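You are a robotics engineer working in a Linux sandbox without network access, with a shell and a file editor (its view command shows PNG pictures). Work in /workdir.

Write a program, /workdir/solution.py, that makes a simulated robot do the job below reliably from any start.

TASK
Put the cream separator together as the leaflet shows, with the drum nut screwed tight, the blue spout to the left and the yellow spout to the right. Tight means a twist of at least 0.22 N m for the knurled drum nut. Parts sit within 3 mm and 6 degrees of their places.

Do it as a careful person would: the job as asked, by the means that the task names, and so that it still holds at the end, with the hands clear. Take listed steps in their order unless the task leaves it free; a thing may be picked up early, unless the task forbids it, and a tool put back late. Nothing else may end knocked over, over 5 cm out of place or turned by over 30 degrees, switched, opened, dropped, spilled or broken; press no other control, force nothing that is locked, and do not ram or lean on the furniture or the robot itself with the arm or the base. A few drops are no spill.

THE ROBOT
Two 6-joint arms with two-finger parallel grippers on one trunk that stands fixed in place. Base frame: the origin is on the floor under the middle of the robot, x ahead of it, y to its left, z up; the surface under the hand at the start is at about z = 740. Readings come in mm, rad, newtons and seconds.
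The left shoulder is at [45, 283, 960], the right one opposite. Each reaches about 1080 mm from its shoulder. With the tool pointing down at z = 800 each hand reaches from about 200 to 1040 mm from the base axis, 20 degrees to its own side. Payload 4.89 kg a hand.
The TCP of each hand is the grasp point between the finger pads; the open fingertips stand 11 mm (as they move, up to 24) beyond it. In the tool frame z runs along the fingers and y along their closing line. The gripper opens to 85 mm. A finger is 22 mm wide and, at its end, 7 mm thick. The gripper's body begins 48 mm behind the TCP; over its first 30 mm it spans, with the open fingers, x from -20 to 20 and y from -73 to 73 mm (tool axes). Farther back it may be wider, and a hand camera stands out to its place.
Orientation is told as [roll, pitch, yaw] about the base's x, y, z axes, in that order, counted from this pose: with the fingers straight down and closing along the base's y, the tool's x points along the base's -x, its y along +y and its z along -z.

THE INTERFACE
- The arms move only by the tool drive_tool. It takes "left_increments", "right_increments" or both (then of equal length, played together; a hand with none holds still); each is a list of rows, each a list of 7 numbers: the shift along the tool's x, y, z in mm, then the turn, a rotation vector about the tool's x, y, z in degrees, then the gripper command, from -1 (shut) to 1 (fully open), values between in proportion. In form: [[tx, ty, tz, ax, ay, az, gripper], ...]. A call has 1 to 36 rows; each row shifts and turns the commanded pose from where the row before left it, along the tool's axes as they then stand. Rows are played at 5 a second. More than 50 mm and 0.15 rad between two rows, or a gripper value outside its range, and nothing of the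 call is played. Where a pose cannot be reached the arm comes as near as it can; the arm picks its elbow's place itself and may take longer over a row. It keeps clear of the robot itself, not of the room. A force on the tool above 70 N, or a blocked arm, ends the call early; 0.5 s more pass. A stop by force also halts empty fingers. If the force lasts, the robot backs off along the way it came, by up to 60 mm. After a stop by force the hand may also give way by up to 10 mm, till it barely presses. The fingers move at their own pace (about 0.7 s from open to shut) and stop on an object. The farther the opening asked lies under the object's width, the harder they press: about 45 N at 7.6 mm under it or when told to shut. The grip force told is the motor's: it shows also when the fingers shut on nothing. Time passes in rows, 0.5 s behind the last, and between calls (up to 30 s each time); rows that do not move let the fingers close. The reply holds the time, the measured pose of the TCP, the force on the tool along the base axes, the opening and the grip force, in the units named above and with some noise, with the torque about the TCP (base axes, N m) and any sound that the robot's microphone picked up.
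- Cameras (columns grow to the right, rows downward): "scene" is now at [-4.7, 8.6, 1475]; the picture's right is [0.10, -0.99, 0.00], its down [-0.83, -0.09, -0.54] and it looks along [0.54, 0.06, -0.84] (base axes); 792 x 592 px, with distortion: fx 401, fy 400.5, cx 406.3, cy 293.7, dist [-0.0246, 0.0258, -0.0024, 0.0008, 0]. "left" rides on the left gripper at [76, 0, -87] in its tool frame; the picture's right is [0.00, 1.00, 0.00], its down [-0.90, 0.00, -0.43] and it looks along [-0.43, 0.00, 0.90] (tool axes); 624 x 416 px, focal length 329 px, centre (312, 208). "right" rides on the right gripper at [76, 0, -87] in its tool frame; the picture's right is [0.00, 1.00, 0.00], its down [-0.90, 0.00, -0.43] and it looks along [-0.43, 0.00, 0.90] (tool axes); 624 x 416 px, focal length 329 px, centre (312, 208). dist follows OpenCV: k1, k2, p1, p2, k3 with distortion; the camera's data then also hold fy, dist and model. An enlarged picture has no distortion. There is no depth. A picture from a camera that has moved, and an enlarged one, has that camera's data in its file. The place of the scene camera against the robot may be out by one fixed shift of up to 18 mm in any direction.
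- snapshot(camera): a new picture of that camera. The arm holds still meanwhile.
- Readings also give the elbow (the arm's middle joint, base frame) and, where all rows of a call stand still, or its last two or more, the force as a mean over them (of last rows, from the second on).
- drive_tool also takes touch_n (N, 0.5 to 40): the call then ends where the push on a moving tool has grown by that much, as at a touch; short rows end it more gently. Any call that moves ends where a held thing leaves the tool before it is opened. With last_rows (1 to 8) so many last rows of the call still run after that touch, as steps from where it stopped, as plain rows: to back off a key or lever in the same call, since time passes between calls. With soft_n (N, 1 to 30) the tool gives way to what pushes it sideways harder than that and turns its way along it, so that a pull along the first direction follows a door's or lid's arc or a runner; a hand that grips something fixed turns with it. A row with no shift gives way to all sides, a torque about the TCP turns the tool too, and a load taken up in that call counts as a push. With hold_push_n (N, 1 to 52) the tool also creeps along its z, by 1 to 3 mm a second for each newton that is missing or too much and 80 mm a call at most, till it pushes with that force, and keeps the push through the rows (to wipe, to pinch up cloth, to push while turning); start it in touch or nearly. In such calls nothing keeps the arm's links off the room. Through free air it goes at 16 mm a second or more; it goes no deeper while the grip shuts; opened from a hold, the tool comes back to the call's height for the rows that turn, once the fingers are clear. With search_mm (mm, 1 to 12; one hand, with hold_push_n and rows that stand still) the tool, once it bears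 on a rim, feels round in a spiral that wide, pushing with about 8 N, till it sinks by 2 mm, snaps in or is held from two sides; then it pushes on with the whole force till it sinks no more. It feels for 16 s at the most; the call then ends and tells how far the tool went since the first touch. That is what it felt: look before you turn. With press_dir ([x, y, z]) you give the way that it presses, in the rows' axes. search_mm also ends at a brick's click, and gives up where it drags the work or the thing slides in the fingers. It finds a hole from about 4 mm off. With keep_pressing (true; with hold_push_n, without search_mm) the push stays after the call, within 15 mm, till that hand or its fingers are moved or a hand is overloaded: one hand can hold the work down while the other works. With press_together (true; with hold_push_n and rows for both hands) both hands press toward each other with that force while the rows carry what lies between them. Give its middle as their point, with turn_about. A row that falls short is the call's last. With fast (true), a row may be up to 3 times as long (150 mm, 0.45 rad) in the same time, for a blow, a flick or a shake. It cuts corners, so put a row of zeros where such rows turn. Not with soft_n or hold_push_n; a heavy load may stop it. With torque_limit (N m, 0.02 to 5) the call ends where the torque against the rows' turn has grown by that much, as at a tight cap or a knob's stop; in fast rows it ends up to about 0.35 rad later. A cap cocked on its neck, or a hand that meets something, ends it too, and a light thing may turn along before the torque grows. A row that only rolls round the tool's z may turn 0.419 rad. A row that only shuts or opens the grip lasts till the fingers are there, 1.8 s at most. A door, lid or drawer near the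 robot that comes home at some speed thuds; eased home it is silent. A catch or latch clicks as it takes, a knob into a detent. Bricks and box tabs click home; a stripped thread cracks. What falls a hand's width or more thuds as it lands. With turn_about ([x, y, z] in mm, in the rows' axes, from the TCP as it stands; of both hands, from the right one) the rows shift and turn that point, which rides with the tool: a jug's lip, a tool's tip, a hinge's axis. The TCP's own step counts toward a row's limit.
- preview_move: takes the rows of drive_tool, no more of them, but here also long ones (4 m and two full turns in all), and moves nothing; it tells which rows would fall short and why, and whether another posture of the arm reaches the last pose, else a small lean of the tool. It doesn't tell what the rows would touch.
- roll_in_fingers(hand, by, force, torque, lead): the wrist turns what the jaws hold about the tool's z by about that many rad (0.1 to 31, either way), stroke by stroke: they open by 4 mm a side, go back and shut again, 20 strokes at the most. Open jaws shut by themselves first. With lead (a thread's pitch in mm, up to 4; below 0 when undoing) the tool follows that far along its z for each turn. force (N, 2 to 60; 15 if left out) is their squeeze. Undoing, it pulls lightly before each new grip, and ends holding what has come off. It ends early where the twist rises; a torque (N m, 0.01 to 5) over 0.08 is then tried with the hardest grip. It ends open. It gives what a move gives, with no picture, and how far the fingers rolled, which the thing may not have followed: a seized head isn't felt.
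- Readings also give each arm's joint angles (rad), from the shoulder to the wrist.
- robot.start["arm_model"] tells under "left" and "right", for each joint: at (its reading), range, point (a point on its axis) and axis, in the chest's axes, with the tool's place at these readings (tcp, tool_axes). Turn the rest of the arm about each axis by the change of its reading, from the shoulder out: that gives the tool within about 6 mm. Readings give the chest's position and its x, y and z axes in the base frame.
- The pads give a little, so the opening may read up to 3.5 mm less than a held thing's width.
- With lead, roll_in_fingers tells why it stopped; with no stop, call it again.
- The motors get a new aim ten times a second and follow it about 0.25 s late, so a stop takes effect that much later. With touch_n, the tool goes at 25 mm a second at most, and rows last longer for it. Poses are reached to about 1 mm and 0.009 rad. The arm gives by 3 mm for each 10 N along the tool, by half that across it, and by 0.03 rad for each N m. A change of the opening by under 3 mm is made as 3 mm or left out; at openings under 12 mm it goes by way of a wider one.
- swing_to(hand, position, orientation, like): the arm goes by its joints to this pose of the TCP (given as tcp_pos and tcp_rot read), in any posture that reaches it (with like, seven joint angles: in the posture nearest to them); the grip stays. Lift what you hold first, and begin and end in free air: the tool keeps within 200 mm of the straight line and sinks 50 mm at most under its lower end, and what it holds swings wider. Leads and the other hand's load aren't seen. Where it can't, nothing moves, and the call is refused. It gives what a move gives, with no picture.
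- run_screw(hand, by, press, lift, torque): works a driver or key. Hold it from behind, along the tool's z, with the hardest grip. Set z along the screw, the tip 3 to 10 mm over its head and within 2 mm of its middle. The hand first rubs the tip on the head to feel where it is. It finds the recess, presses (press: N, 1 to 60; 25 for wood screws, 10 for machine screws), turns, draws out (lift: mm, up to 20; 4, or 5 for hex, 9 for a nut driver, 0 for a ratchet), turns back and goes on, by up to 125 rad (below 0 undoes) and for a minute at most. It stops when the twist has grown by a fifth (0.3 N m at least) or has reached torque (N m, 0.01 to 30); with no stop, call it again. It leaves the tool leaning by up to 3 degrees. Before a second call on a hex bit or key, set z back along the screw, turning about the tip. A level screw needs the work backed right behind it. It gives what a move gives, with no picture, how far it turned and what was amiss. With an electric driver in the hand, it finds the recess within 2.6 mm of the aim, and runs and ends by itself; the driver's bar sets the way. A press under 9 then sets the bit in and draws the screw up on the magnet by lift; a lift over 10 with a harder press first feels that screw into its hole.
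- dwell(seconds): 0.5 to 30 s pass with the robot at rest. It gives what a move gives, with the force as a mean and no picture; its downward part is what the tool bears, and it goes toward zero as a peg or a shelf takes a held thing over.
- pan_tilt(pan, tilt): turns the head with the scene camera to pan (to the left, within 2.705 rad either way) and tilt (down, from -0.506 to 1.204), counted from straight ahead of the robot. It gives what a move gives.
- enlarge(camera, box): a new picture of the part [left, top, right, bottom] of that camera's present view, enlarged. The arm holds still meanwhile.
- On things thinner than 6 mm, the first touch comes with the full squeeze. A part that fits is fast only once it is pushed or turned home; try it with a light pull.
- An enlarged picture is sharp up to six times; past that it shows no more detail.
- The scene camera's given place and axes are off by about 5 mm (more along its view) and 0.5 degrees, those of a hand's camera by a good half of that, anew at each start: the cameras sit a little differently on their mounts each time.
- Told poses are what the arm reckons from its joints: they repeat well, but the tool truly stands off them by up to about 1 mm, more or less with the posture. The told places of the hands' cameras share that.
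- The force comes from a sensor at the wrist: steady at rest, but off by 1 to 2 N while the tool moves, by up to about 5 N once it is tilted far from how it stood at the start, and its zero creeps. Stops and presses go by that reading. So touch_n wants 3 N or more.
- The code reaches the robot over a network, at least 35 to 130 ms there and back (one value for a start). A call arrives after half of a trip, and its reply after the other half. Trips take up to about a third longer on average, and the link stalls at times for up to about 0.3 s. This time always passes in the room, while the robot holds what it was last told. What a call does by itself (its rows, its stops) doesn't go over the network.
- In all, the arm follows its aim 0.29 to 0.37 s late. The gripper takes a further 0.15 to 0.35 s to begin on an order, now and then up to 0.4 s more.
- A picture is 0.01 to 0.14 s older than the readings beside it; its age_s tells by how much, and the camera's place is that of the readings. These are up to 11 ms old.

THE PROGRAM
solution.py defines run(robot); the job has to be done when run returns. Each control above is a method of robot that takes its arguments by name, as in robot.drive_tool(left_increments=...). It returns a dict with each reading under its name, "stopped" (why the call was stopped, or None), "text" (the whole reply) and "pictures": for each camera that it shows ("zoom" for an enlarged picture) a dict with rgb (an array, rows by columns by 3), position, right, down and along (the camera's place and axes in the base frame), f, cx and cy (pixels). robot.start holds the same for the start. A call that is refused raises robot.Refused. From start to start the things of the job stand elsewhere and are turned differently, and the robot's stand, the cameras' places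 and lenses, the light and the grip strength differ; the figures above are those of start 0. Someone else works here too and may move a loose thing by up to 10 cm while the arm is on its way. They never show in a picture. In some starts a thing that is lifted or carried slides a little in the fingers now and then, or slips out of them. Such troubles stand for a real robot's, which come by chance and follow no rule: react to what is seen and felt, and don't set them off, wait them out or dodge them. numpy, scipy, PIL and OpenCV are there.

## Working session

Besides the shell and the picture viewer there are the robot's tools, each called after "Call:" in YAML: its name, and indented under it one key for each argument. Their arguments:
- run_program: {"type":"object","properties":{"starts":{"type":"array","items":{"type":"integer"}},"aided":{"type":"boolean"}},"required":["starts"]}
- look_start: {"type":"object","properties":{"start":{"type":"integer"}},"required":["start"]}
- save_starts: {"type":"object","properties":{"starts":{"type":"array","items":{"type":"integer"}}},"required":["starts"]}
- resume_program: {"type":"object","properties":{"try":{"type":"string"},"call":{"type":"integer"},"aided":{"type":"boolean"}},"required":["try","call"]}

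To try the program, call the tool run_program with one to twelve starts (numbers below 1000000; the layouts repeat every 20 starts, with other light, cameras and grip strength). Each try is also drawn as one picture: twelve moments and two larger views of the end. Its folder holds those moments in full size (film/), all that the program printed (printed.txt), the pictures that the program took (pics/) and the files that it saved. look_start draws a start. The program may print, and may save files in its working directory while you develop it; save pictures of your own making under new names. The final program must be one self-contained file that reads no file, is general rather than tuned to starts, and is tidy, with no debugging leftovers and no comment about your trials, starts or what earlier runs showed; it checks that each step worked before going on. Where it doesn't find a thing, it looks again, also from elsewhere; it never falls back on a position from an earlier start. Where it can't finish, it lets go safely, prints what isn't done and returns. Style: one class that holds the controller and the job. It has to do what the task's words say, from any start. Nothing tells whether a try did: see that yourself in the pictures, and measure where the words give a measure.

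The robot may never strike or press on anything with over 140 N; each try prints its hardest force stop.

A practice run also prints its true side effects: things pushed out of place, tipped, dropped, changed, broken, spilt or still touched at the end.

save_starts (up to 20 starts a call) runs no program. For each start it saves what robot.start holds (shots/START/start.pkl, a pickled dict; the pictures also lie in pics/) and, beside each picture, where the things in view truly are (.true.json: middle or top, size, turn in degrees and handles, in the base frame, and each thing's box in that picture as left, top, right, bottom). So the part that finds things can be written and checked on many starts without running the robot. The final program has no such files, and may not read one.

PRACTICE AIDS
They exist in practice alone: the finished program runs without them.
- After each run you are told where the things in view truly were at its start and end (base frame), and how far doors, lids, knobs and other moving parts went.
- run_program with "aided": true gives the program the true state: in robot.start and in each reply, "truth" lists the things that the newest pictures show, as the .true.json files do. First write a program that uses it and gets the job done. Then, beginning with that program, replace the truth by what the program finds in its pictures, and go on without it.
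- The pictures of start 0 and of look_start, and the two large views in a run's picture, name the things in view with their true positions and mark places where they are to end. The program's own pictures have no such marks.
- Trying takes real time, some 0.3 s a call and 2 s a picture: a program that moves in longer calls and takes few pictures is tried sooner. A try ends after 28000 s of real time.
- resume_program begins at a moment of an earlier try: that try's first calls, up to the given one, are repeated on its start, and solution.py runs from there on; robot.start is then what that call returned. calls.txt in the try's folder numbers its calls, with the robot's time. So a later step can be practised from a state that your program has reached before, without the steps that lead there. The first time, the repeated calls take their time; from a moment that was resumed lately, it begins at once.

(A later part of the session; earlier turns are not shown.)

Call:
run_program:
  starts: [2,8]
  aided: true

```text
start 2: the program ran to its end; ended at 52 s after 39 calls; force stops 0; side effects: none; picture: runs/011_start2/film.png
truly, at the start (base frame, mm): separator motor middle [557.0, 90.0, 792.0], turned 177.0 degrees; drum base middle [340.0, -84.0, 799.0], turned -91.0 degrees; rubber seal middle [301.0, 125.0, 759.0], turned -92.0 degrees; cone disc middle [451.0, -63.0, 753.0], turned -83.0 degrees; cone disc middle [447.0, -149.0, 753.0], turned -78.0 degrees; cone disc middle [452.0, -239.0, 753.0], turned -84.0 degrees; cone disc middle [561.0, -52.0, 753.0], turned -90.0 degrees; cone disc middle [597.0, -136.0, 753.0], turned -89.0 degrees; cone disc middle [549.0, -226.0, 753.0], turned -91.0 degrees; parting disc middle [588.0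, -325.0, 755.0], turned -100.0 degrees; drum hood middle [421.0, -418.0, 786.0], turned -78.0 degrees; skim milk spout middle [329.0, 410.0, 777.0], turned 94.0 degrees; cream spout middle [321.0, -247.0, 763.0], turned -88.0 degrees; float chamber middle [538.0, 306.0, 771.0], turned -107.0 degrees; float middle [397.0, 156.0, 752.0], turned -44.0 degrees; milk bowl middle [520.0, 528.0, 781.0], turned 9.0 degrees
truly, at the end (base frame, mm): separator motor middle [529.0, 77.0, 792.0], turned -122.0 degrees; drum base middle [340.0, -84.0, 799.0], turned -91.0 degrees; rubber seal middle [301.0, 125.0, 759.0], turned -92.0 degrees; cone disc middle [451.0, -63.0, 753.0], turned -83.0 degrees; cone disc middle [447.0, -149.0, 753.0], turned -78.0 degrees; cone disc middle [452.0, -239.0, 753.0], turned -84.0 degrees; cone disc middle [561.0, -52.0, 753.0], turned -90.0 degrees; cone disc middle [597.0, -136.0, 753.0], turned -89.0 degrees; cone disc middle [549.0, -226.0, 753.0], turned -91.0 degrees; parting disc middle [588.0, -325.0, 755.0], turned -100.0 degrees; drum hood middle [421.0, -418.0, 786.0], turned -78.0 degrees; skim milk spout middle [329.0, 410.0, 777.0], turned 94.0 degrees; cream spout middle [321.0, -247.0, 763.0], turned -88.0 degrees; float chamber middle [538.0, 306.0, 771.0], turned -107.0 degrees; float middle [397.0, 156.0, 752.0], turned -44.0 degrees; milk bowl middle [520.0, 528.0, 781.0], turned 9.0 degrees
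pre 29.4 [601.9, 132.4, 849.9] F [-0.4, 0.3, -0.2] [-0.03, -0.07, 0.03] w 17.9  [([557.0, 90.0, 792.0], 177.0, 0)]
g 31.4 [601.8, 132.3, 850.1] F [-1.2, -0.5, -0.6] [-0.08, -0.06, 0.1] w 2.7  [([557.0, 90.0, 792.0], 177.0, 0)]
up 32.9 [601.8, 132.3, 850.1] F [-3.2, -0.1, -4.9] [-0.13, -0.08, 0.12] w 2.7  [([557.0, 90.0, 792.0], 177.0, 0)]
turn 34.6 [589.5, 144.2, 849.7] F [1.4, 1.7, -6.6] [-0.06, -0.14, -0.67] w 4.3  [([552.0, 95.0, 792.0], -174.0, 0)]
turn 36.8 [574.1, 152.0, 849.7] F [3.5, 5.5, -6.5] [0.26, 0.11, -0.73] w 6.2  [([546.0, 98.0, 792.0], -165.0, 0)]
turn 38.8 [556.6, 154.5, 849.7] F [-1.6, 7.3, -5.7] [0.17, 0.24, -0.8] w 8.2  [([539.0, 96.0, 792.0], -155.0, 0)]
turn 40.8 [538.5, 151.8, 849.8] F [-5.6, 5.5, -5.2] [-0.02, -0.36, -0.89] w 9.4  [([533.0, 91.0, 792.0], -144.0, 0)]
turn 42.8 [522.2, 144.3, 849.9] F [-6.7, 5.6, -4.8] [-0.11, 0.08, -0.96] w 10.9  [([530.0, 84.0, 792.0], -133.0, 0)]
turn 44.8 [509.0, 133.9, 849.6] F [-8.3, 3.9, -5.0] [-0.06, -0.09, -0.92] w 12.5  [([529.0, 77.0, 792.0], -122.0, 0)]
open 47.6 [508.5, 133.8, 849.6] F [-0.1, 0.1, 0.0] [0.02, -0.02, 0.01] w 18.3  [([529.0, 77.0, 792.0], -122.0, 0)]
up 49.1 [510.9, 133.2, 1002.6] F [-0.5, 0.0, -0.2] [0.01, -0.07, 0.01] w 18.3  [([529.0, 77.0, 792.0], -122.0, 0)]

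start 8: the program ran to its end; ended at 54 s after 39 calls; force stops 0; side effects: none; picture: runs/011_start8/film.png
truly, at the start (base frame, mm): separator motor middle [509.0, -9.0, 792.0], turned 88.0 degrees; drum base middle [341.0, -187.0, 799.0], turned 88.0 degrees; rubber seal middle [341.0, 99.0, 759.0], turned -87.0 degrees; cone disc middle [499.0, -161.0, 753.0], turned -68.0 degrees; cone disc middle [694.0, -69.0, 753.0], turned -121.0 degrees; cone disc middle [618.0, -540.0, 753.0], turned 111.0 degrees; cone disc middle [607.0, -136.0, 753.0], turned -86.0 degrees; cone disc middle [511.0, -430.0, 753.0], turned 173.0 degrees; cone disc middle [619.0, -347.0, 753.0], turned -113.0 degrees; parting disc middle [625.0, -225.0, 755.0], turned -66.0 degrees; drum hood middle [471.0, -282.0, 786.0], turned -151.0 degrees; skim milk spout middle [426.0, 377.0, 777.0], turned -67.0 degrees; cream spout middle [377.0, -457.0, 763.0], turned -104.0 degrees; float chamber middle [522.0, 162.0, 771.0], turned -97.0 degrees; float middle [643.0, 214.0, 752.0], turned 0.0 degrees; milk bowl middle [687.0, 368.0, 781.0], turned 90.0 degrees
truly, at the end (base frame, mm): separator motor middle [540.0, -50.0, 792.0], turned 5.0 degrees; drum base middle [341.0, -187.0, 799.0], turned 88.0 degrees; rubber seal middle [341.0, 99.0, 759.0], turned -87.0 degrees; cone disc middle [499.0, -161.0, 753.0], turned -68.0 degrees; cone disc middle [694.0, -69.0, 753.0], turned -121.0 degrees; cone disc middle [618.0, -540.0, 753.0], turned 111.0 degrees; cone disc middle [607.0, -136.0, 753.0], turned -86.0 degrees; cone disc middle [511.0, -430.0, 753.0], turned 173.0 degrees; cone disc middle [619.0, -347.0, 753.0], turned -113.0 degrees; parting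 disc middle [625.0, -225.0, 755.0], turned -66.0 degrees; drum hood middle [471.0, -282.0, 786.0], turned -151.0 degrees; skim milk spout middle [426.0, 377.0, 777.0], turned -67.0 degrees; cream spout middle [377.0, -457.0, 763.0], turned -104.0 degrees; float chamber middle [522.0, 162.0, 771.0], turned -97.0 degrees; float middle [643.0, 214.0, 752.0], turned 0.0 degrees; milk bowl middle [687.0, 368.0, 781.0], turned 90.0 degrees
pre 31.3 [447.9, -8.2, 850.6] F [-0.2, 0.2, -0.6] [-0.03, 0.01, -0.02] w 18.4  [([509.0, -9.0, 792.0], 88.0, 0)]
g 33.4 [447.0, -8.3, 850.9] F [-2.6, 0.0, 0.0] [0.01, 0.11, 0.19] w 4.0  [([509.0, -9.0, 792.0], 88.0, 0)]
up 35.1 [446.9, -8.3, 850.9] F [0.0, -0.1, -3.3] [-0.01, 0.08, 0.19] w 4.0  [([509.0, -9.0, 792.0], 88.0, 0)]
turn 36.9 [453.7, 20.7, 851.6] F [-7.8, -3.6, -0.8] [-0.11, 0.11, 0.17] w 4.7  [([509.0, -5.0, 792.0], 83.0, 0)]
turn 39.0 [476.2, 46.4, 850.2] F [-8.7, 4.4, -0.6] [0.05, 0.15, 0.42] w 5.8  [([514.0, -1.0, 792.0], 76.0, 0)]
turn 41.1 [509.1, 57.7, 848.9] F [-1.0, 12.4, -1.0] [0.1, 0.01, 0.52] w 10.1  [([529.0, 0.0, 792.0], 61.0, 0)]
turn 43.2 [542.3, 49.5, 849.5] F [3.5, 12.9, 0.2] [0.12, -0.11, 0.58] w 14.8  [([543.0, -11.0, 792.0], 44.0, 0)]
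turn 45.3 [566.8, 26.1, 850.2] F [9.1, 8.2, -0.4] [0.01, -0.19, 0.71] w 19.1  [([546.0, -31.0, 792.0], 26.0, 0)]
turn 47.4 [578.3, -7.7, 852.5] F [15.0, -0.4, -0.1] [-0.11, -0.28, 0.94] w 24.1  [([539.0, -52.0, 793.0], 7.0, 1)]
open 49.7 [580.8, -7.8, 851.5] F [2.4, -1.1, 0.0] [-0.07, 0.13, 0.69] w 21.2  [([539.0, -52.0, 792.0], 7.0, 0)]
STOP stopped in row 4 (left hand): the held thing left the tool; the commanded pose is now the measured one
up 51.1 [571.9, -8.4, 962.5] F [-0.2, 0.4, -0.8] [-0.05, -0.04, -0.02] w 17.6 stopped in row 4 (left hand): the held t [([540.0, -50.0, 792.0], 5.0, 0)]
```

```bash
cd /workdir; ls; ls dev runs; cat dev/lib0.py
```

```text
dev
pics
runs
shots
solution.py
start0
t.png
t0.png
t1.png
dev:
cal0.pkl
e1.py
e2.py
e3.py
e4.py
e5.py
e6.py
geo.py
lib0.py
mont.py
t1.py
t2.py

runs:
001_start0
003_start0
004_start0
005_start0
006_start0
007_start0
008_start0
009_start0
010_start0
011_start2
011_start8
import numpy as np, pickle, time
from PIL import Image
from scipy.spatial.transform import Rotation as Rot
R0=np.diag([-1.,1,-1])
def ori(yaw=0,tilt=0):
    # tilt>0: fingers lean forward (away from camera side)
    return Rot.from_euler('z',yaw,degrees=True).as_matrix()@Rot.from_euler('y',-tilt,degrees=True).as_matrix()@R0
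class B:
    def __init__(s,robot):
        s.r=robot; s.last=robot.start; s.g={'left':1.,'right':1.}; s.n=0; s.log=[]
        s.truth=robot.start.get('truth')
    def pose(s,h):
        return np.array(s.last[h+'_tcp_pos'],float),Rot.from_euler('xyz',s.last[h+'_tcp_rot']).as_matrix()@R0
    def call(s,name,**k):
        t=time.time()
        r=getattr(s.r,name)(**k)
        if 'left_tcp_pos' in r: s.last=r
        s.dt=time.time()-t
        return r
    def move(s,h,p,R=None,g=None,step=45,settle=0,**k):
        p0,Ra=s.pose(h); R=Ra if R is None else R
        if g is not None: s.g[h]=g
        rv=Rot.from_matrix(Ra.T@R).as_rotvec(); d=np.array(p,float)-p0
        n=max(1,int(np.ceil(max(np.linalg.norm(d)/step,np.linalg.norm(rv)/0.14))))
        rows=[];Rc=Ra
        for i in range(n):
            rows.append([*(Rc.T@d/n),*np.degrees(rv/n),s.g[h]]); Rc=Rc@Rot.from_rotvec(rv/n).as_matrix()
        rows+=[[0,0,0,0,0,0,s.g[h]]]*settle
        for i in range(0,len(rows),36):
            r=s.call('drive_tool',**{h+'_increments':[[float(v) for v in x] for x in rows[i:i+36]]},**k)
            if r['stopped']: print('STOP',r['stopped']); break
        return r
    def grip(s,h,w,n=5):
        s.g[h]=float(np.clip(w/42.5-1,-1,1))
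        return s.call('drive_tool',**{h+'_increments':[[0,0,0,0,0,0,s.g[h]]]*n})
    def err(s,h,p,R):
        p0,Ra=s.pose(h); return np.round(p0-p,2),np.round(np.degrees(Rot.from_matrix(Ra@R.T).as_rotvec()),2)
    def cam(s,h):
        p,R=s.pose(h); return p+R@[76,0,-87],R@np.array([[0,1,0],[-.9026,0,-.4305],[-.4305,0,.9026]]).T
    def shot(s,h,name,pt=None,rad=None):
        if pt is None: r=s.call('snapshot',camera=h); p=r['pictures'][h]
        else:
            c,M=s.cam(h); q=M.T@(np.array(pt)-c); u=312+329*q[0]/q[2]; v=208+329*q[1]/q[2]; e=max(35,329*rad/q[2])
            box=[int(max(0,u-e*1.5)),int(max(0,v-e)),int(min(624,u+e*1.5)),int(min(416,v+e))]
            r=s.call('enlarge',camera=h,box=box); p=r['pictures']['zoom']
        p=dict(p); p['tcp']=s.pose(h) if h!='scene' else None; p['hand']=h; p['truth']=r.get('truth')
        pickle.dump(p,open(name+'.pkl','wb')); Image.fromarray(p['rgb']).save(name+'.png')
        return p
    def view(s,h,pt,dist,yaw=0,tilt=0):
        R=ori(yaw,tilt); c=np.array(pt,float)-dist*(R@[-.4305,0,.9026]); return c-R@[76,0,-87],R
    def T(s,name,i=0):
        return [t for t in s.truth if t['name']==name][i]
```

```bash
cd /workdir; cat dev/geo.py; cat dev/t2.py; cat dev/mont.py
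```

```text
import numpy as np, pickle, cv2
from scipy.ndimage import map_coordinates, gaussian_filter1d
from scipy.optimize import least_squares
from scipy.spatial.transform import Rotation as Rot
def load(f): return pickle.load(open(f,'rb'))
class Cam:
    def __init__(s,p,cal=None):
        s.p=p; s.img=p['rgb'].astype(np.float32); s.f=p['f']; s.c=np.array([p['cx'],p['cy']])
        s.o0=np.array(p['position'],float); M=np.array([p['right'],p['down'],p['along']],float).T
        u,_,vt=np.linalg.svd(M); s.M0=u@vt; s.set(np.zeros(6) if cal is None else cal)
    def set(s,cal):
        s.o=s.o0+s.M0@cal[:3]; s.M=s.M0@Rot.from_rotvec(cal[3:6]*1e-3).as_matrix()
    def proj(s,P):
        q=(np.asarray(P)-s.o)@s.M; return q[...,:2]/q[...,2:]*s.f+s.c
    def plane(s,uv,z):
        d=np.concatenate([(uv-s.c)/s.f,np.ones(uv.shape[:-1]+(1,))],-1)@s.M.T
        return s.o+d*((z-s.o[2])/d[...,2:])
    def samp(s,uv):
        uv=(uv-0.5).astype(np.float32)
        return cv2.remap(s.img,uv[...,0],uv[...,1],cv2.INTER_LINEAR,borderMode=cv2.BORDER_CONSTANT,borderValue=(np.nan,)*3)
def edges(cam,c,r,w,n=120,pol=0):
    a=np.arange(n)*2*np.pi/n; t=np.linspace(-w,w,41)
    P=np.array(c)+np.stack([np.cos(a),np.sin(a),0*a],-1)[:,None]*(r+t)[None,:,None]
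    uv=cam.proj(P); v=cam.samp(uv)
    g=gaussian_filter1d(v,1.5,axis=1,order=1,mode='nearest')
    e=np.linalg.norm(g,axis=2) if pol==0 else pol*g.mean(2)
    ok=np.isfinite(e).all(1); e=np.nan_to_num(e)
    k=e[:,1:-1].argmax(1)+1; i=np.arange(n)
    d=(e[i,k-1]-e[i,k+1])/(2*(e[i,k-1]-2*e[i,k]+e[i,k+1])-1e-9); ok&=(abs(d)<1)&(e[i,k]>.3)
    pts=uv[i,k]+d[:,None]*(uv[i,k+1]-uv[i,k-1])/2
    return pts[ok]
def calib(pics,c0):
    cams=[Cam(p) for p in pics]
    x=np.r_[np.zeros(6),c0,64,47,806]
    for w in (8,5,3,1.5,1.2):
        E=[(edges(c,x[6:9],x[9],w,pol=-1),edges(c,[x[6],x[7],x[11]],x[10],w*1.3,pol=1)) for c in cams]
        def res(x,split=False):
            o=[]
            for c,(e1,e2) in zip(cams,E):
                c.set(x[:6])
                o.append(np.linalg.norm(c.plane(e1,x[8])[:,:2]-x[6:8],axis=1)-x[9])
                o.append(np.linalg.norm(c.plane(e2,x[11])[:,:2]-x[6:8],axis=1)-x[10])
            return o if split else np.concatenate(o+[x[:6]*.05])
        x=least_squares(res,x,loss='cauchy',f_scale=w/5).x; res(x)
    print(np.round(x,2),[round(float(np.median(abs(r))),2) for r in res(x,True)])
    return x
from geo import *
from scipy.ndimage import maximum_filter
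from scipy.optimize import minimize
np.set_printoptions(suppress=True)
D='/workdir/runs/003_start0/'
cal=pickle.load(open('cal0.pkl','rb'))
def cam(n): p=load(D+n+'.pkl'); return Cam(p,cal[p['hand']])
def fitc(c,xy,z,r,ws=(4,2,1,.7),pol=0):
    x=np.array([*xy,r],float)
    for w in ws:
        e=edges(c,[x[0],x[1],z],x[2],w,pol=pol); P=c.plane(e,z)[:,:2]
        x=least_squares(lambda x:np.linalg.norm(P-x[:2],axis=1)-x[2],x,loss='cauchy',f_scale=w/6).x
    return x
def energy(c,xy,rs,zs):
    a=np.arange(90)*2*np.pi/90; out=[]
    for z in zs:
        P=np.array([*xy,z])+np.stack([np.cos(a),np.sin(a),0*a],-1)[:,None]*rs[None,:,None]
        v=c.samp(c.proj(P)); g=np.linalg.norm(gaussian_filter1d(v,1.,axis=1,order=1,mode='nearest'),axis=2)
        out.append(np.nan_to_num(np.minimum(g,3)**.7).mean(0))
    return np.array(out)
def prof(names,xy,ztop,rtop,rmax,pol=0,k=12,ws=(4,2,1,.7)):
    cs=[cam(n) for n in names]; fs=[fitc(c,xy,ztop,rtop,pol=pol,ws=ws) for c in cs]
    print(names,np.round(fs,2).tolist())
    rs=np.arange(2,rmax,.15); zs=np.arange(738,ztop+14,.3)
    E=[energy(c,f[:2],rs,zs) for c,f in zip(cs,fs)]
    S=np.prod(E,0); pk=np.argwhere((S==maximum_filter(S,(9,7))))
    pk=sorted(pk,key=lambda p:-S[p[0],p[1]])[:k]
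    print('   ',[(round(float(rs[j]),1),round(float(zs[i]-740),1),round(float(S[i,j]),1)) for i,j in pk])
if __name__=='__main__':
  prof(['Lm4','Lm0','Lm5'],[470,100],844,63.7,82,-1)
  prof(['Rbase0','Rbase1'],[296,-92],859,9,50,-1,16)
  prof(['Rdisc0','Rdisc1'],[457,-133],767,16,34,-1)
  prof(['Rpart0','Rpart1'],[517,-473],770,16,35,-1)
  prof(['Rhood0','Rhood1'],[444,-322],832,12.5,42,1)
  prof(['Lnut0','Lnut1'],[335,55],752,17,22,-1)
  prof(['Lblue0','Lblue1'],[310,399],814,26,68,0)
  prof(['Ryel0','Ryel1'],[301,-242],786,25,68,0)
  prof(['Lcham0','Lcham1'],[584,266],802,29,68,0)
  prof(['Lfloat0','Lfloat1'],[427,423],764,5.5,26,0,ws=(1.5,1,.7))
  prof(['Lbowl0','Lbowl1'],[596,506],822,91,95,-1)
  prof(['Lseal0','Lseal1'],[273,176],762,39,43,0)
import sys
from PIL import Image, ImageDraw
def mont(files,out='/workdir/t.png',cols=3,w=624):
    ims=[Image.open(f).convert('RGB') for f in files]
    h=int(w*ims[0].size[1]/ims[0].size[0])
    W=Image.new('RGB',(w*cols,h*((len(ims)+cols-1)//cols)))
    for i,m in enumerate(ims):
        m=m.resize((w,h),Image.LANCZOS); ImageDraw.Draw(m).text((3,3),files[i].split('/')[-1],fill=(255,255,0))
        W.paste(m,((i%cols)*w,(i//cols)*h))
    W.save(out)
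if __name__=='__main__':
    mont(sys.argv[3:],cols=int(sys.argv[1]),w=int(sys.argv[2]))
```

View /workdir/start0/pics/000_scene.png

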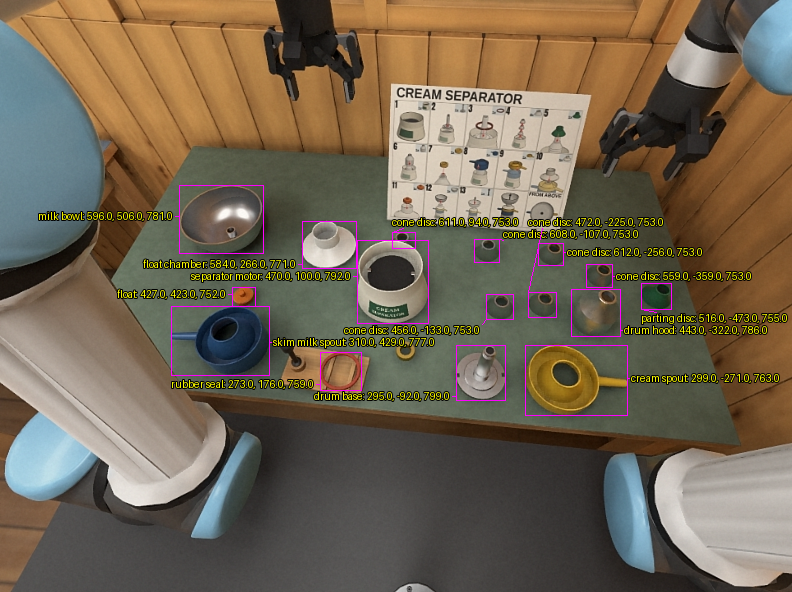

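```bash
cd /workdir; ls runs/001_start0 runs/001_start0/pics runs/003_start0 runs/011_start2 shots/3 shots/3/pics; cat runs/001_start0/printed.txt | head -30; cat shots/2/pics/*scene*.true.json | head -80
```

```text
runs/001_start0:
a.png
b.png
c.png
calls.txt
d.png
e.png
f.png
film
film.png
l1.png
l2.png
l3.png
l4.png
leaf.png
pics
printed.txt
solution.py

runs/001_start0/pics:
000_left.json
000_left.png
000_right.json
000_right.png
000_scene.json
000_scene.png
001_zoom.json
001_zoom.png
002_zoom.json
002_zoom.png
003_zoom.json
003_zoom.png
004_zoom.json
004_zoom.png
005_zoom.json
005_zoom.png
006_zoom.json
006_zoom.png
007_zoom.json
007_zoom.png
008_zoom.json
008_zoom.png
009_zoom.json
009_zoom.png
010_zoom.json
010_zoom.png
011_zoom.json
011_zoom.png

runs/003_start0:
Lblue0.pkl
Lblue0.png
Lblue1.pkl
Lblue1.png
Lbowl0.pkl
Lbowl0.png
Lbowl1.pkl
Lbowl1.png
Lcham0.pkl
Lcham0.png
Lcham1.pkl
Lcham1.png
Lfloat0.pkl
Lfloat0.png
Lfloat1.pkl
Lfloat1.png
Lm0.pkl
Lm0.png
Lm1.pkl
Lm1.png
Lm2.pkl
Lm2.png
Lm3.pkl
Lm3.png
Lm4.pkl
Lm4.png
Lm5.pkl
Lm5.png
Lm6.pkl
Lm6.png
Lnut0.pkl
Lnut0.png
Lnut1.pkl
Lnut1.png
Lplug0.pkl
Lplug0.png
Lplug1.pkl
Lplug1.png
Lseal0.pkl
Lseal0.png
Lseal1.pkl
Lseal1.png
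Rbase0.pkl
Rbase0.png
Rbase1.pkl
Rbase1.png
Rdisc0.pkl
Rdisc0.png
Rdisc1.pkl
Rdisc1.png
Rhood0.pkl
Rhood0.png
Rhood1.pkl
Rhood1.png
Rm0.pkl
Rm0.png
Rm1.pkl
Rm1.png
Rm2.pkl
Rm2.png
Rm3.pkl
Rm3.png
Rm4.pkl
Rm4.png
Rm5.pkl
Rm5.png
Rpart0.pkl
Rpart0.png
Rpart1.pkl
Rpart1.png
Ryel0.pkl
Ryel0.png
Ryel1.pkl
Ryel1.png
calls.txt
film
film.png
pics
printed.txt
solution.py

runs/011_start2:
calls.txt
end.pkl
end.png
film
film.png
m_1.pkl
m_1.png
m_2.pkl
m_2.png
m_3.pkl
m_3.png
m_4.pkl
m_4.png
m_5.pkl
m_5.png
m_6.pkl
m_6.png
m_pre.pkl
m_pre.png
pics
printed.txt
solution.py
sv_left0.pkl
sv_left0.png
sv_left1.pkl
sv_left1.png
sv_left2.pkl
sv_left2.png
sv_left3.pkl
sv_left3.png
sv_right0.pkl
sv_right0.png
sv_right1.pkl
sv_right1.png
sv_right2.pkl
sv_right2.png
sv_right3.pkl
sv_right3.png

shots/3:
pics
start.pkl

shots/3/pics:
000_left.json
000_left.png
000_left.true.json
000_right.json
000_right.png
000_right.true.json
000_scene.json
000_scene.png
000_scene.true.json
{'stopped': None, 'text': 'clock: 0.0\nleft_tcp_pos: [620.9, 224.0, 1104.9]\nleft_tcp_rot: [0.0, 0.0, 0.0]\nleft_wrist_force: [0.0, 0.0, 0.0]\nleft_moment: [0.0, 0.0, 0.0]\nleft_width: 85.2\nleft_finger_force: 0.2\nleft_joint angles: [0.108, 0.209, 0.0, 1.436, 1.644, 1.571, 0.108]\nleft_elbow: [146.9, 404.0, 1376.1]\nright_tcp_pos: [527.7, -291.5, 1061.7]\nright_tcp_rot: [0.0, -0.002, 0.0]\nright_wrist_force: [0.0, 0.0, 0.0]\nright_moment: [0.0, 0.0, 0.0]\nright_width: 85.2\nright_finger_force: 0.2\nright_joint angles: [-0.012, -0.042, 0.0, 1.82, 1.78, 1.571, -0.012]\nright_elbow: [42.0, -412.9, 1385.0]\nchest position: [-0.1, -0.1, 960.1]\nchest axes: [[1.0, 0.0, 0.0], [0.0, 1.0, 0.0], [0.0, 0.0, 1.0]]\nhead pan, tilt: [0.105, 0.995]', 'clock': 0.0, 'left_tcp_pos': [620.9, 224.0, 1104.9], 'left_tcp_rot': [0.0, 0.0, 0.0],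 'left_wrist_force': [0.0, 0.0, 0.0], 'left_moment': [0.0, 0.0, 0.0], 'left_width': 85.2, 'left_finger_force': 0.2, 'left_joint angles': [0.108, 0.209, 0.0, 1.436, 1.644, 1.571, 0.108], 'left_elbow': [146.9, 404.0, 1376.1], 'right_tcp_pos': [527.7, -291.5, 1061.7], 'right_tcp_rot': [0.0, -0.002, 0.0], 'right_wrist_force': [0.0, 0.0, 0.0], 'right_moment': [0.0, 0.0, 0.0], 'right_width': 85.2, 'right_finger_force': 0.2, 'right_joint angles': [-0.012, -0.042, 0.0, 1.82, 1.78, 1.571, -0.012], 'right_elbow': [42.0, -412.9, 1385.0], 'chest position': [-0.1, -0.1, 960.1], 'chest axes': [[1.0, 0.0, 0.0], [0.0, 1.0, 0.0], [0.0, 0.0, 1.0]], 'head pan, tilt': [0.105, 0.995], 'truth': [{'name': 'separator motor', 'centre': [470.0, 100.0, 792.0], 'size': [156.0, 156.0, 104.0], 'yaw': -90.0, 'tilt': 0, 'foot_top_z': [740.0, 844.0]}, {'name': 'drum base', 'centre': [295.0, -92.0, 799.0], 'size': [94.0, 94.0, 119.0], 'yaw': -84.0, 'tilt': 0, 'foot_top_z': [740.0, 859.0]}, {'name': 'rubber seal', 'centre': [273.0, 176.0, 759.0], 'size': [78.0, 78.0, 6.0], 'yaw': -95.0, 'tilt': 0, 'foot_top_z': [756.0, 762.0]}, {'name': 'cone disc', 'centre': [456.0, -133.0, 753.0], 'size': [59.0, 59.0, 27.0], 'yaw': -81.0, 'tilt': 0, 'foot_top_z': [740.0, 767.0]}, {'name': 'cone disc', 'centre': [608.0, -107.0, 753.0], 'size': [59.0, 59.0, 27.0], 'yaw': 73.0, 'tilt': 0, 'foot_top_z': [740.0, 767.0]}, {'name': 'cone disc', 'centre': [472.0, -225.0, 753.0], 'size': [59.0, 59.0, 27.0], 'yaw': -77.0, 'tilt': 0, 'foot_top_z': [740.0, 767.0]}, {'name': 'cone disc', 'centre': [559.0, -359.0, 753.0], 'size': [59.0, 59.0, 27.0], 'yaw': -50.0, 'tilt': 0, 'foot_top_z': [740.0, 767.0]}, {'name': 'cone disc', 'centre': [611.0, 94.0, 753.0], 'size': [59.0, 59.0, 27.0], 'yaw': 35.0, 'tilt': 0, 'foot_top_z': [740.0, 767.0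]}, {'name': 'cone disc', 'centre': [612.0, -256.0, 753.0], 'size': [59.0, 59.0, 27.0], 'yaw': 150.0, 'tilt': 0, 'foot_top_z': [740.0, 767.0]}, {'name': 'parting disc', 'centre': [516.0, -473.0, 755.0], 'size': [63.0, 63.0, 30.0], 'yaw': -49.0, 'tilt': 0, 'foot_top_z': [740.0, 770.0]}, {'name': 'drum hood', 'centre': [443.0, -322.0, 786.0], 'size': [78.0, 78.0, 92.0], 'yaw': -89.0, 'tilt': 0, 'foot_top_z': [740.0, 832.0]}, {'name': 'skim milk spout', 'centre': [310.0, 429.0, 777.0], 'size': [186.0, 128.0, 74.0], 'yaw': 93.0, 'tilt': 0, 'foot_top_z': [740.0, 814.0]}, {'name': 'cream spout', 'centre': [299.0, -271.0, 763.0], 'size': [186.0, 128.0, 46.0], 'yaw': -87.0, 'tilt': 0, 'foot_top_z': [740.0, 786.0]}, {'name': 'float chamber', 'centre': [584.0, 266.0, 771.0], 'size': [128.0, 128.0, 62.0], 'yaw': -5.0, 'tilt': 0, 'foot_top_z': [740.0, 802.0]}, {'name': 'float', 'centre': [427.0, 423.0, 752.0], 'size': [44.0, 44.0, 24.0], 'yaw': -173.0, 'tilt': 0, 'foot_top_z': [740.0, 764.0]}, {'name': 'milk bowl', 'centre': [596.0, 506.0, 781.0], 'size': [182.0, 182.0, 82.0], 'yaw': 113.0, 'tilt': 0, 'foot_top_z': [740.0, 822.0]}], 'pictures': None, 'arm_model': {'left': {'at': [0.10838, 0.20857, 0.0, 1.43553, 1.64393, 1.57062, 0.10856], 'range': [[-2.96706, 2.96706], [-1.65806, 1.95477], [0.0, 0.0], [0.03491, 2.86234], [-1.15192, 4.76475], [-2.96706, 2.96706], [-3.05433, 3.05433]], 'point': [[60.0, 420.0, 0.0], [45.1, 282.8, 0.0], [45.1, 282.8, 0.0], [146.7, 403.5, 415.8], [535.4, 361.2, 387.0], [521.7, 235.0, 387.0], [621.1, 224.1, 287.0]], 'axis': [[0.0, 0.0, -1.0], [0.1081, 0.9941, 0.0], [0.0, 0.0, 0.0], [0.1081, 0.9941, 0.0], [-0.1081, -0.9941, 0.0], [0.9941, -0.1081, -0.0002], [0.0002, 0.0002, 1.0]], 'slides': [False, False, False, False, False, False, False], 'tcp': [621.0,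 224.1, 145.0], 'tool_axes': [[-1.0, -0.0001, 0.0002], [-0.0001, 1.0, -0.0002], [-0.0002, -0.0002, -1.0]]}, 'right': {'at': [-0.01222, -0.04189, 0.0, 1.8209, 1.78058, 1.57062, -0.01187], 'range': [[-2.96706, 2.96706], [-1.65806, 1.95477], [0.0, 0.0], [0.03491, 2.86234], [-1.15192, 4.76475], [-2.96706, 2.96706], [-3.05433, 3.05433]], 'point': [[60.0, -420.0, 0.0], [61.7, -282.0, 0.0], [61.7, -282.0, 0.0], [42.3, -412.8, 424.6], [425.8, -417.4, 343.6], [427.4, -290.4, 343.6], [527.5, -291.6, 243.7]], 'axis': [[0.0, 0.0, 1.0], [0.0121, 0.9999, 0.0], [0.0, 0.0, 0.0], [0.0121, 0.9999, 0.0], [-0.0121, -0.9999, 0.0], [-0.9999, 0.0121, -0.0016], [0.0016, 0.0001, -1.0]], 'slides': [False, False, False, False, False, False, False], 'tcp': [527.8, -291.6, 101.7], 'tool_axes': [[-1.0, 0.0003, -0.0016], [0.0003, 1.0, 0.0001], [0.0016, 0.0001, -1.0]]}}}
leaf {'position': array([  -4.7,    8.6, 1475. ]), 'right': array([ 0.1047, -0.9945,  0.    ]), 'down': array([-0.8341, -0.0878, -0.5445]), 'along': array([ 0.5415,  0.057 , -0.8387]), 'f': 1423.0, 'cx': 98.2, 'cy': 778.1, 'age_s': 0.047} (588, 792, 3)
3.55 times; it has an f, cx and cy of its own
l1 {'position': array([  -4.7,    8.6, 1475. ]), 'right': array([ 0.1047, -0.9945,  0.    ]), 'down': array([-0.8341, -0.0878, -0.5445]), 'along': array([ 0.5416,  0.057 , -0.8387]), 'f': 2930.6, 'cx': 168.0, 'cy': 1455.7, 'age_s': 0.029} (588, 792, 3)
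7.31 times; it has an f, cx and cy of its own
l2 {'position': array([  -4.7,    8.6, 1475. ]), 'right': array([ 0.1047, -0.9945,  0.    ]), 'down': array([-0.8341, -0.0878, -0.5445]), 'along': array([ 0.5416,  0.057 , -0.8387]), 'f': 2877.0, 'cx': -565.1, 'cy': 1434.4, 'age_s': 0.031} (588, 792, 3)
7.17 times; it has an f, cx and cy of its own
l3 {'position': array([  -4.7,    8.6, 1475. ]), 'right': array([ 0.1047, -0.9945,  0.    ]), 'down': array([-0.8341, -0.0878, -0.5445]), 'along': array([ 0.5416,  0.057 , -0.8387]), 'f': 2939.7, 'cx': 167.0, 'cy': 1055.0, 'age_s': 0.043} (588, 792, 3)
7.33 times; it has an f, cx and cy of its own
l4 {'position': array([  -4.7,    8.6, 1475. ]), 'right': array([ 0.1047, -0.9945,  0.    ]), 'down': array([-0.8341, -0.0878, -0.5445]), 'along': array([ 0.5416,  0.057 , -0.8387]), 'f': 2874.8, 'cx': -528.7, 'cy': 1038.4, 'age_s': 0.045} (588, 792, 3)
7.17 times; it has an f, cx and cy of its own
a {'position': array([  -4.7,    8.6, 1475. ]), 'right': array([ 0.1047, -0.9945,  0.    ]), 'down': array([-0.8341, -0.0878, -0.5445]), 'along': array([ 0.5416,  0.057 , -0.8387]), 'f': 1974.0, 'cx': 675.1, 'cy': -35.0, 'age_s': 0.037} (588, 792, 3)
4.92 times; it has an f, cx and cy of its own
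b {'position': array([  -4.7,    8.6, 1475. ]), 'right': array([ 0.1047, -0.9945,  0.    ]), 'down': array([-0.8341, -0.0878, -0.5445]), 'along': array([ 0.5416,  0.057 , -0.8387]), 'f': 2137.8, 'cx': 456.3, 'cy': 393.4, 'age_s': 0.026} (588, 792, 3)
5.33 times; it has an f, cx and cy of its own
c {'position': array([  -4.7,    8.6, 1475. ]), 'right': array([ 0.1047, -0.9945,  0.    ]), 'down': array([-0.8341, -0.0878, -0.5445]), 'along': array([ 0.5416,  0.057 , -0.8387]), 'f': 1576.7, 'cx': -132.6, 'cy': -28.9, 'age_s': 0.038} (588, 792, 3)
3.93 times; it has an f, cx and cy of its own
d {'position': array([  -4.7,    8.6, 1475. ]), 'right': array([ 0.1047, -0.9945,  0.    ]), 'down': array([-0.8341, -0.0878, -0.5445]), 'along': array([ 0.5416,  0.057 , -0.8387]), 'f': 2025.7, 'cx': 1317.9, 'cy': 119.7, 'age_s': 0.027} (588, 792, 3)
5.05 times; it has an f, cx and cy of its own
e {'position': array([  -4.7,    8.6, 1475. ]), 'right': array([ 0.1047, -0.9945,  0.    ]), 'down': array([-0.8341, -0.0878, -0.5445]), 'along': array([ 0.5416,  0.057 , -0.8387]), 'f': 1500.1, 'cx': 927.8, 'cy': 550.9, 'age_s': 0.026} (588, 792, 3)
3.74 times; it has an f, cx and cy of its own
f {'position': array([  -4.7,    8.6, 1475. ]), 'right': array([ 0.1047, -0.9945,  0.    ]), 'down': array([-0.8341, -0.0878, -0.5445]), 'along': array([ 0.5416,  0.057 , -0.8387]), 'f': 1854.3, 'cx': -526.2, 'cy': 320.5, 'age_s': 0.035} (588, 792, 3)
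4.62 times; it has an f, cx and cy of its own
{"time_s": 0.0, "things": [{"name": "separator motor", "centre": [557.0, 90.0, 792.0], "size": [156.0, 156.0, 104.0], "yaw": 177.0, "tilt": 0, "foot_top_z": [740.0, 844.0], "box": [372, 219, 430, 287]}, {"name": "drum base", "centre": [340.0, -84.0, 799.0], "size": [94.0, 94.0, 119.0], "yaw": -91.0, "tilt": 0, "foot_top_z": [740.0, 859.0], "box": [444, 317, 485, 364]}, {"name": "rubber seal", "centre": [301.0, 125.0, 759.0], "size": [78.0, 78.0, 6.0], "yaw": -92.0, "tilt": 0, "foot_top_z": [756.0, 762.0], "box": [354, 332, 390, 365]}, {"name": "cone disc", "centre": [451.0, -63.0, 753.0], "size": [59.0, 59.0, 27.0], "yaw": -83.0, "tilt": 0, "foot_top_z": [740.0, 767.0], "box": [446, 292, 469, 313]}, {"name": "cone disc", "centre": [447.0, -149.0, 753.0], "size": [59.0, 59.0, 27.0], "yaw": -78.0, "tilt": 0, "foot_top_z": [740.0, 767.0], "box": [480, 297, 504, 318]}, {"name": "cone disc", "centre": [452.0, -239.0, 753.0], "size": [59.0, 59.0, 27.0], "yaw": -84.0, "tilt": 0, "foot_top_z": [740.0, 767.0], "box": [516, 299, 540, 320]}, {"name": "cone disc", "centre": [561.0, -52.0, 753.0], "size": [59.0, 59.0, 27.0], "yaw": -90.0, "tilt": 0, "foot_top_z": [740.0, 767.0], "box": [443, 257, 466, 276]}, {"name": "cone disc", "centre": [597.0, -136.0, 753.0], "size": [59.0, 59.0, 27.0], "yaw": -89.0, "tilt": 0, "foot_top_z": [740.0, 767.0], "box": [475, 248, 497, 268]}, {"name": "cone disc", "centre": [549.0, -226.0, 753.0], "size": [59.0, 59.0, 27.0], "yaw": -91.0, "tilt": 0, "foot_top_z": [740.0, 767.0], "box": [510, 266, 532, 286]}, {"name": "parting disc", "centre": [588.0, -325.0, 755.0], "size": [63.0, 63.0, 30.0], "yaw": -100.0, "tilt": 0, "foot_top_z": [740.0, 770.0], "box": [546, 257, 570, 278]}, {"name": "drum hood", "centre":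 [421.0, -418.0, 786.0], "size": [78.0, 78.0, 92.0], "yaw": -78.0, "tilt": 0, "foot_top_z": [740.0, 832.0], "box": [588, 302, 634, 343]}, {"name": "skim milk spout", "centre": [329.0, 410.0, 777.0], "size": [186.0, 128.0, 74.0], "yaw": 94.0, "tilt": 0, "foot_top_z": [740.0, 814.0], "box": [211, 295, 296, 353]}, {"name": "cream spout", "centre": [321.0, -247.0, 763.0], "size": [186.0, 128.0, 46.0], "yaw": -88.0, "tilt": 0, "foot_top_z": [740.0, 786.0], "box": [496, 327, 582, 385]}, {"name": "float chamber", "centre": [538.0, 306.0, 771.0], "size": [128.0, 128.0, 62.0], "yaw": -107.0, "tilt": 0, "foot_top_z": [740.0, 802.0], "box": [295, 239, 344, 281]}, {"name": "float", "centre": [397.0, 156.0, 752.0], "size": [44.0, 44.0, 24.0], "yaw": -44.0, "tilt": 0, "foot_top_z": [740.0, 764.0], "box": [357, 304, 376, 322]}, {"name": "milk bowl", "centre": [520.0, 528.0, 781.0], "size": [182.0, 182.0, 82.0], "yaw": 9.0, "tilt": 0, "foot_top_z": [740.0, 822.0], "box": [187, 215, 264, 277]}]}
```

```bash
cd /workdir/dev; python3 mont.py 4 480 $(for i in $(seq 0 19); do ls /workdir/shots/$i/pics/*scene.png; done)
```

```text
(no output)
```

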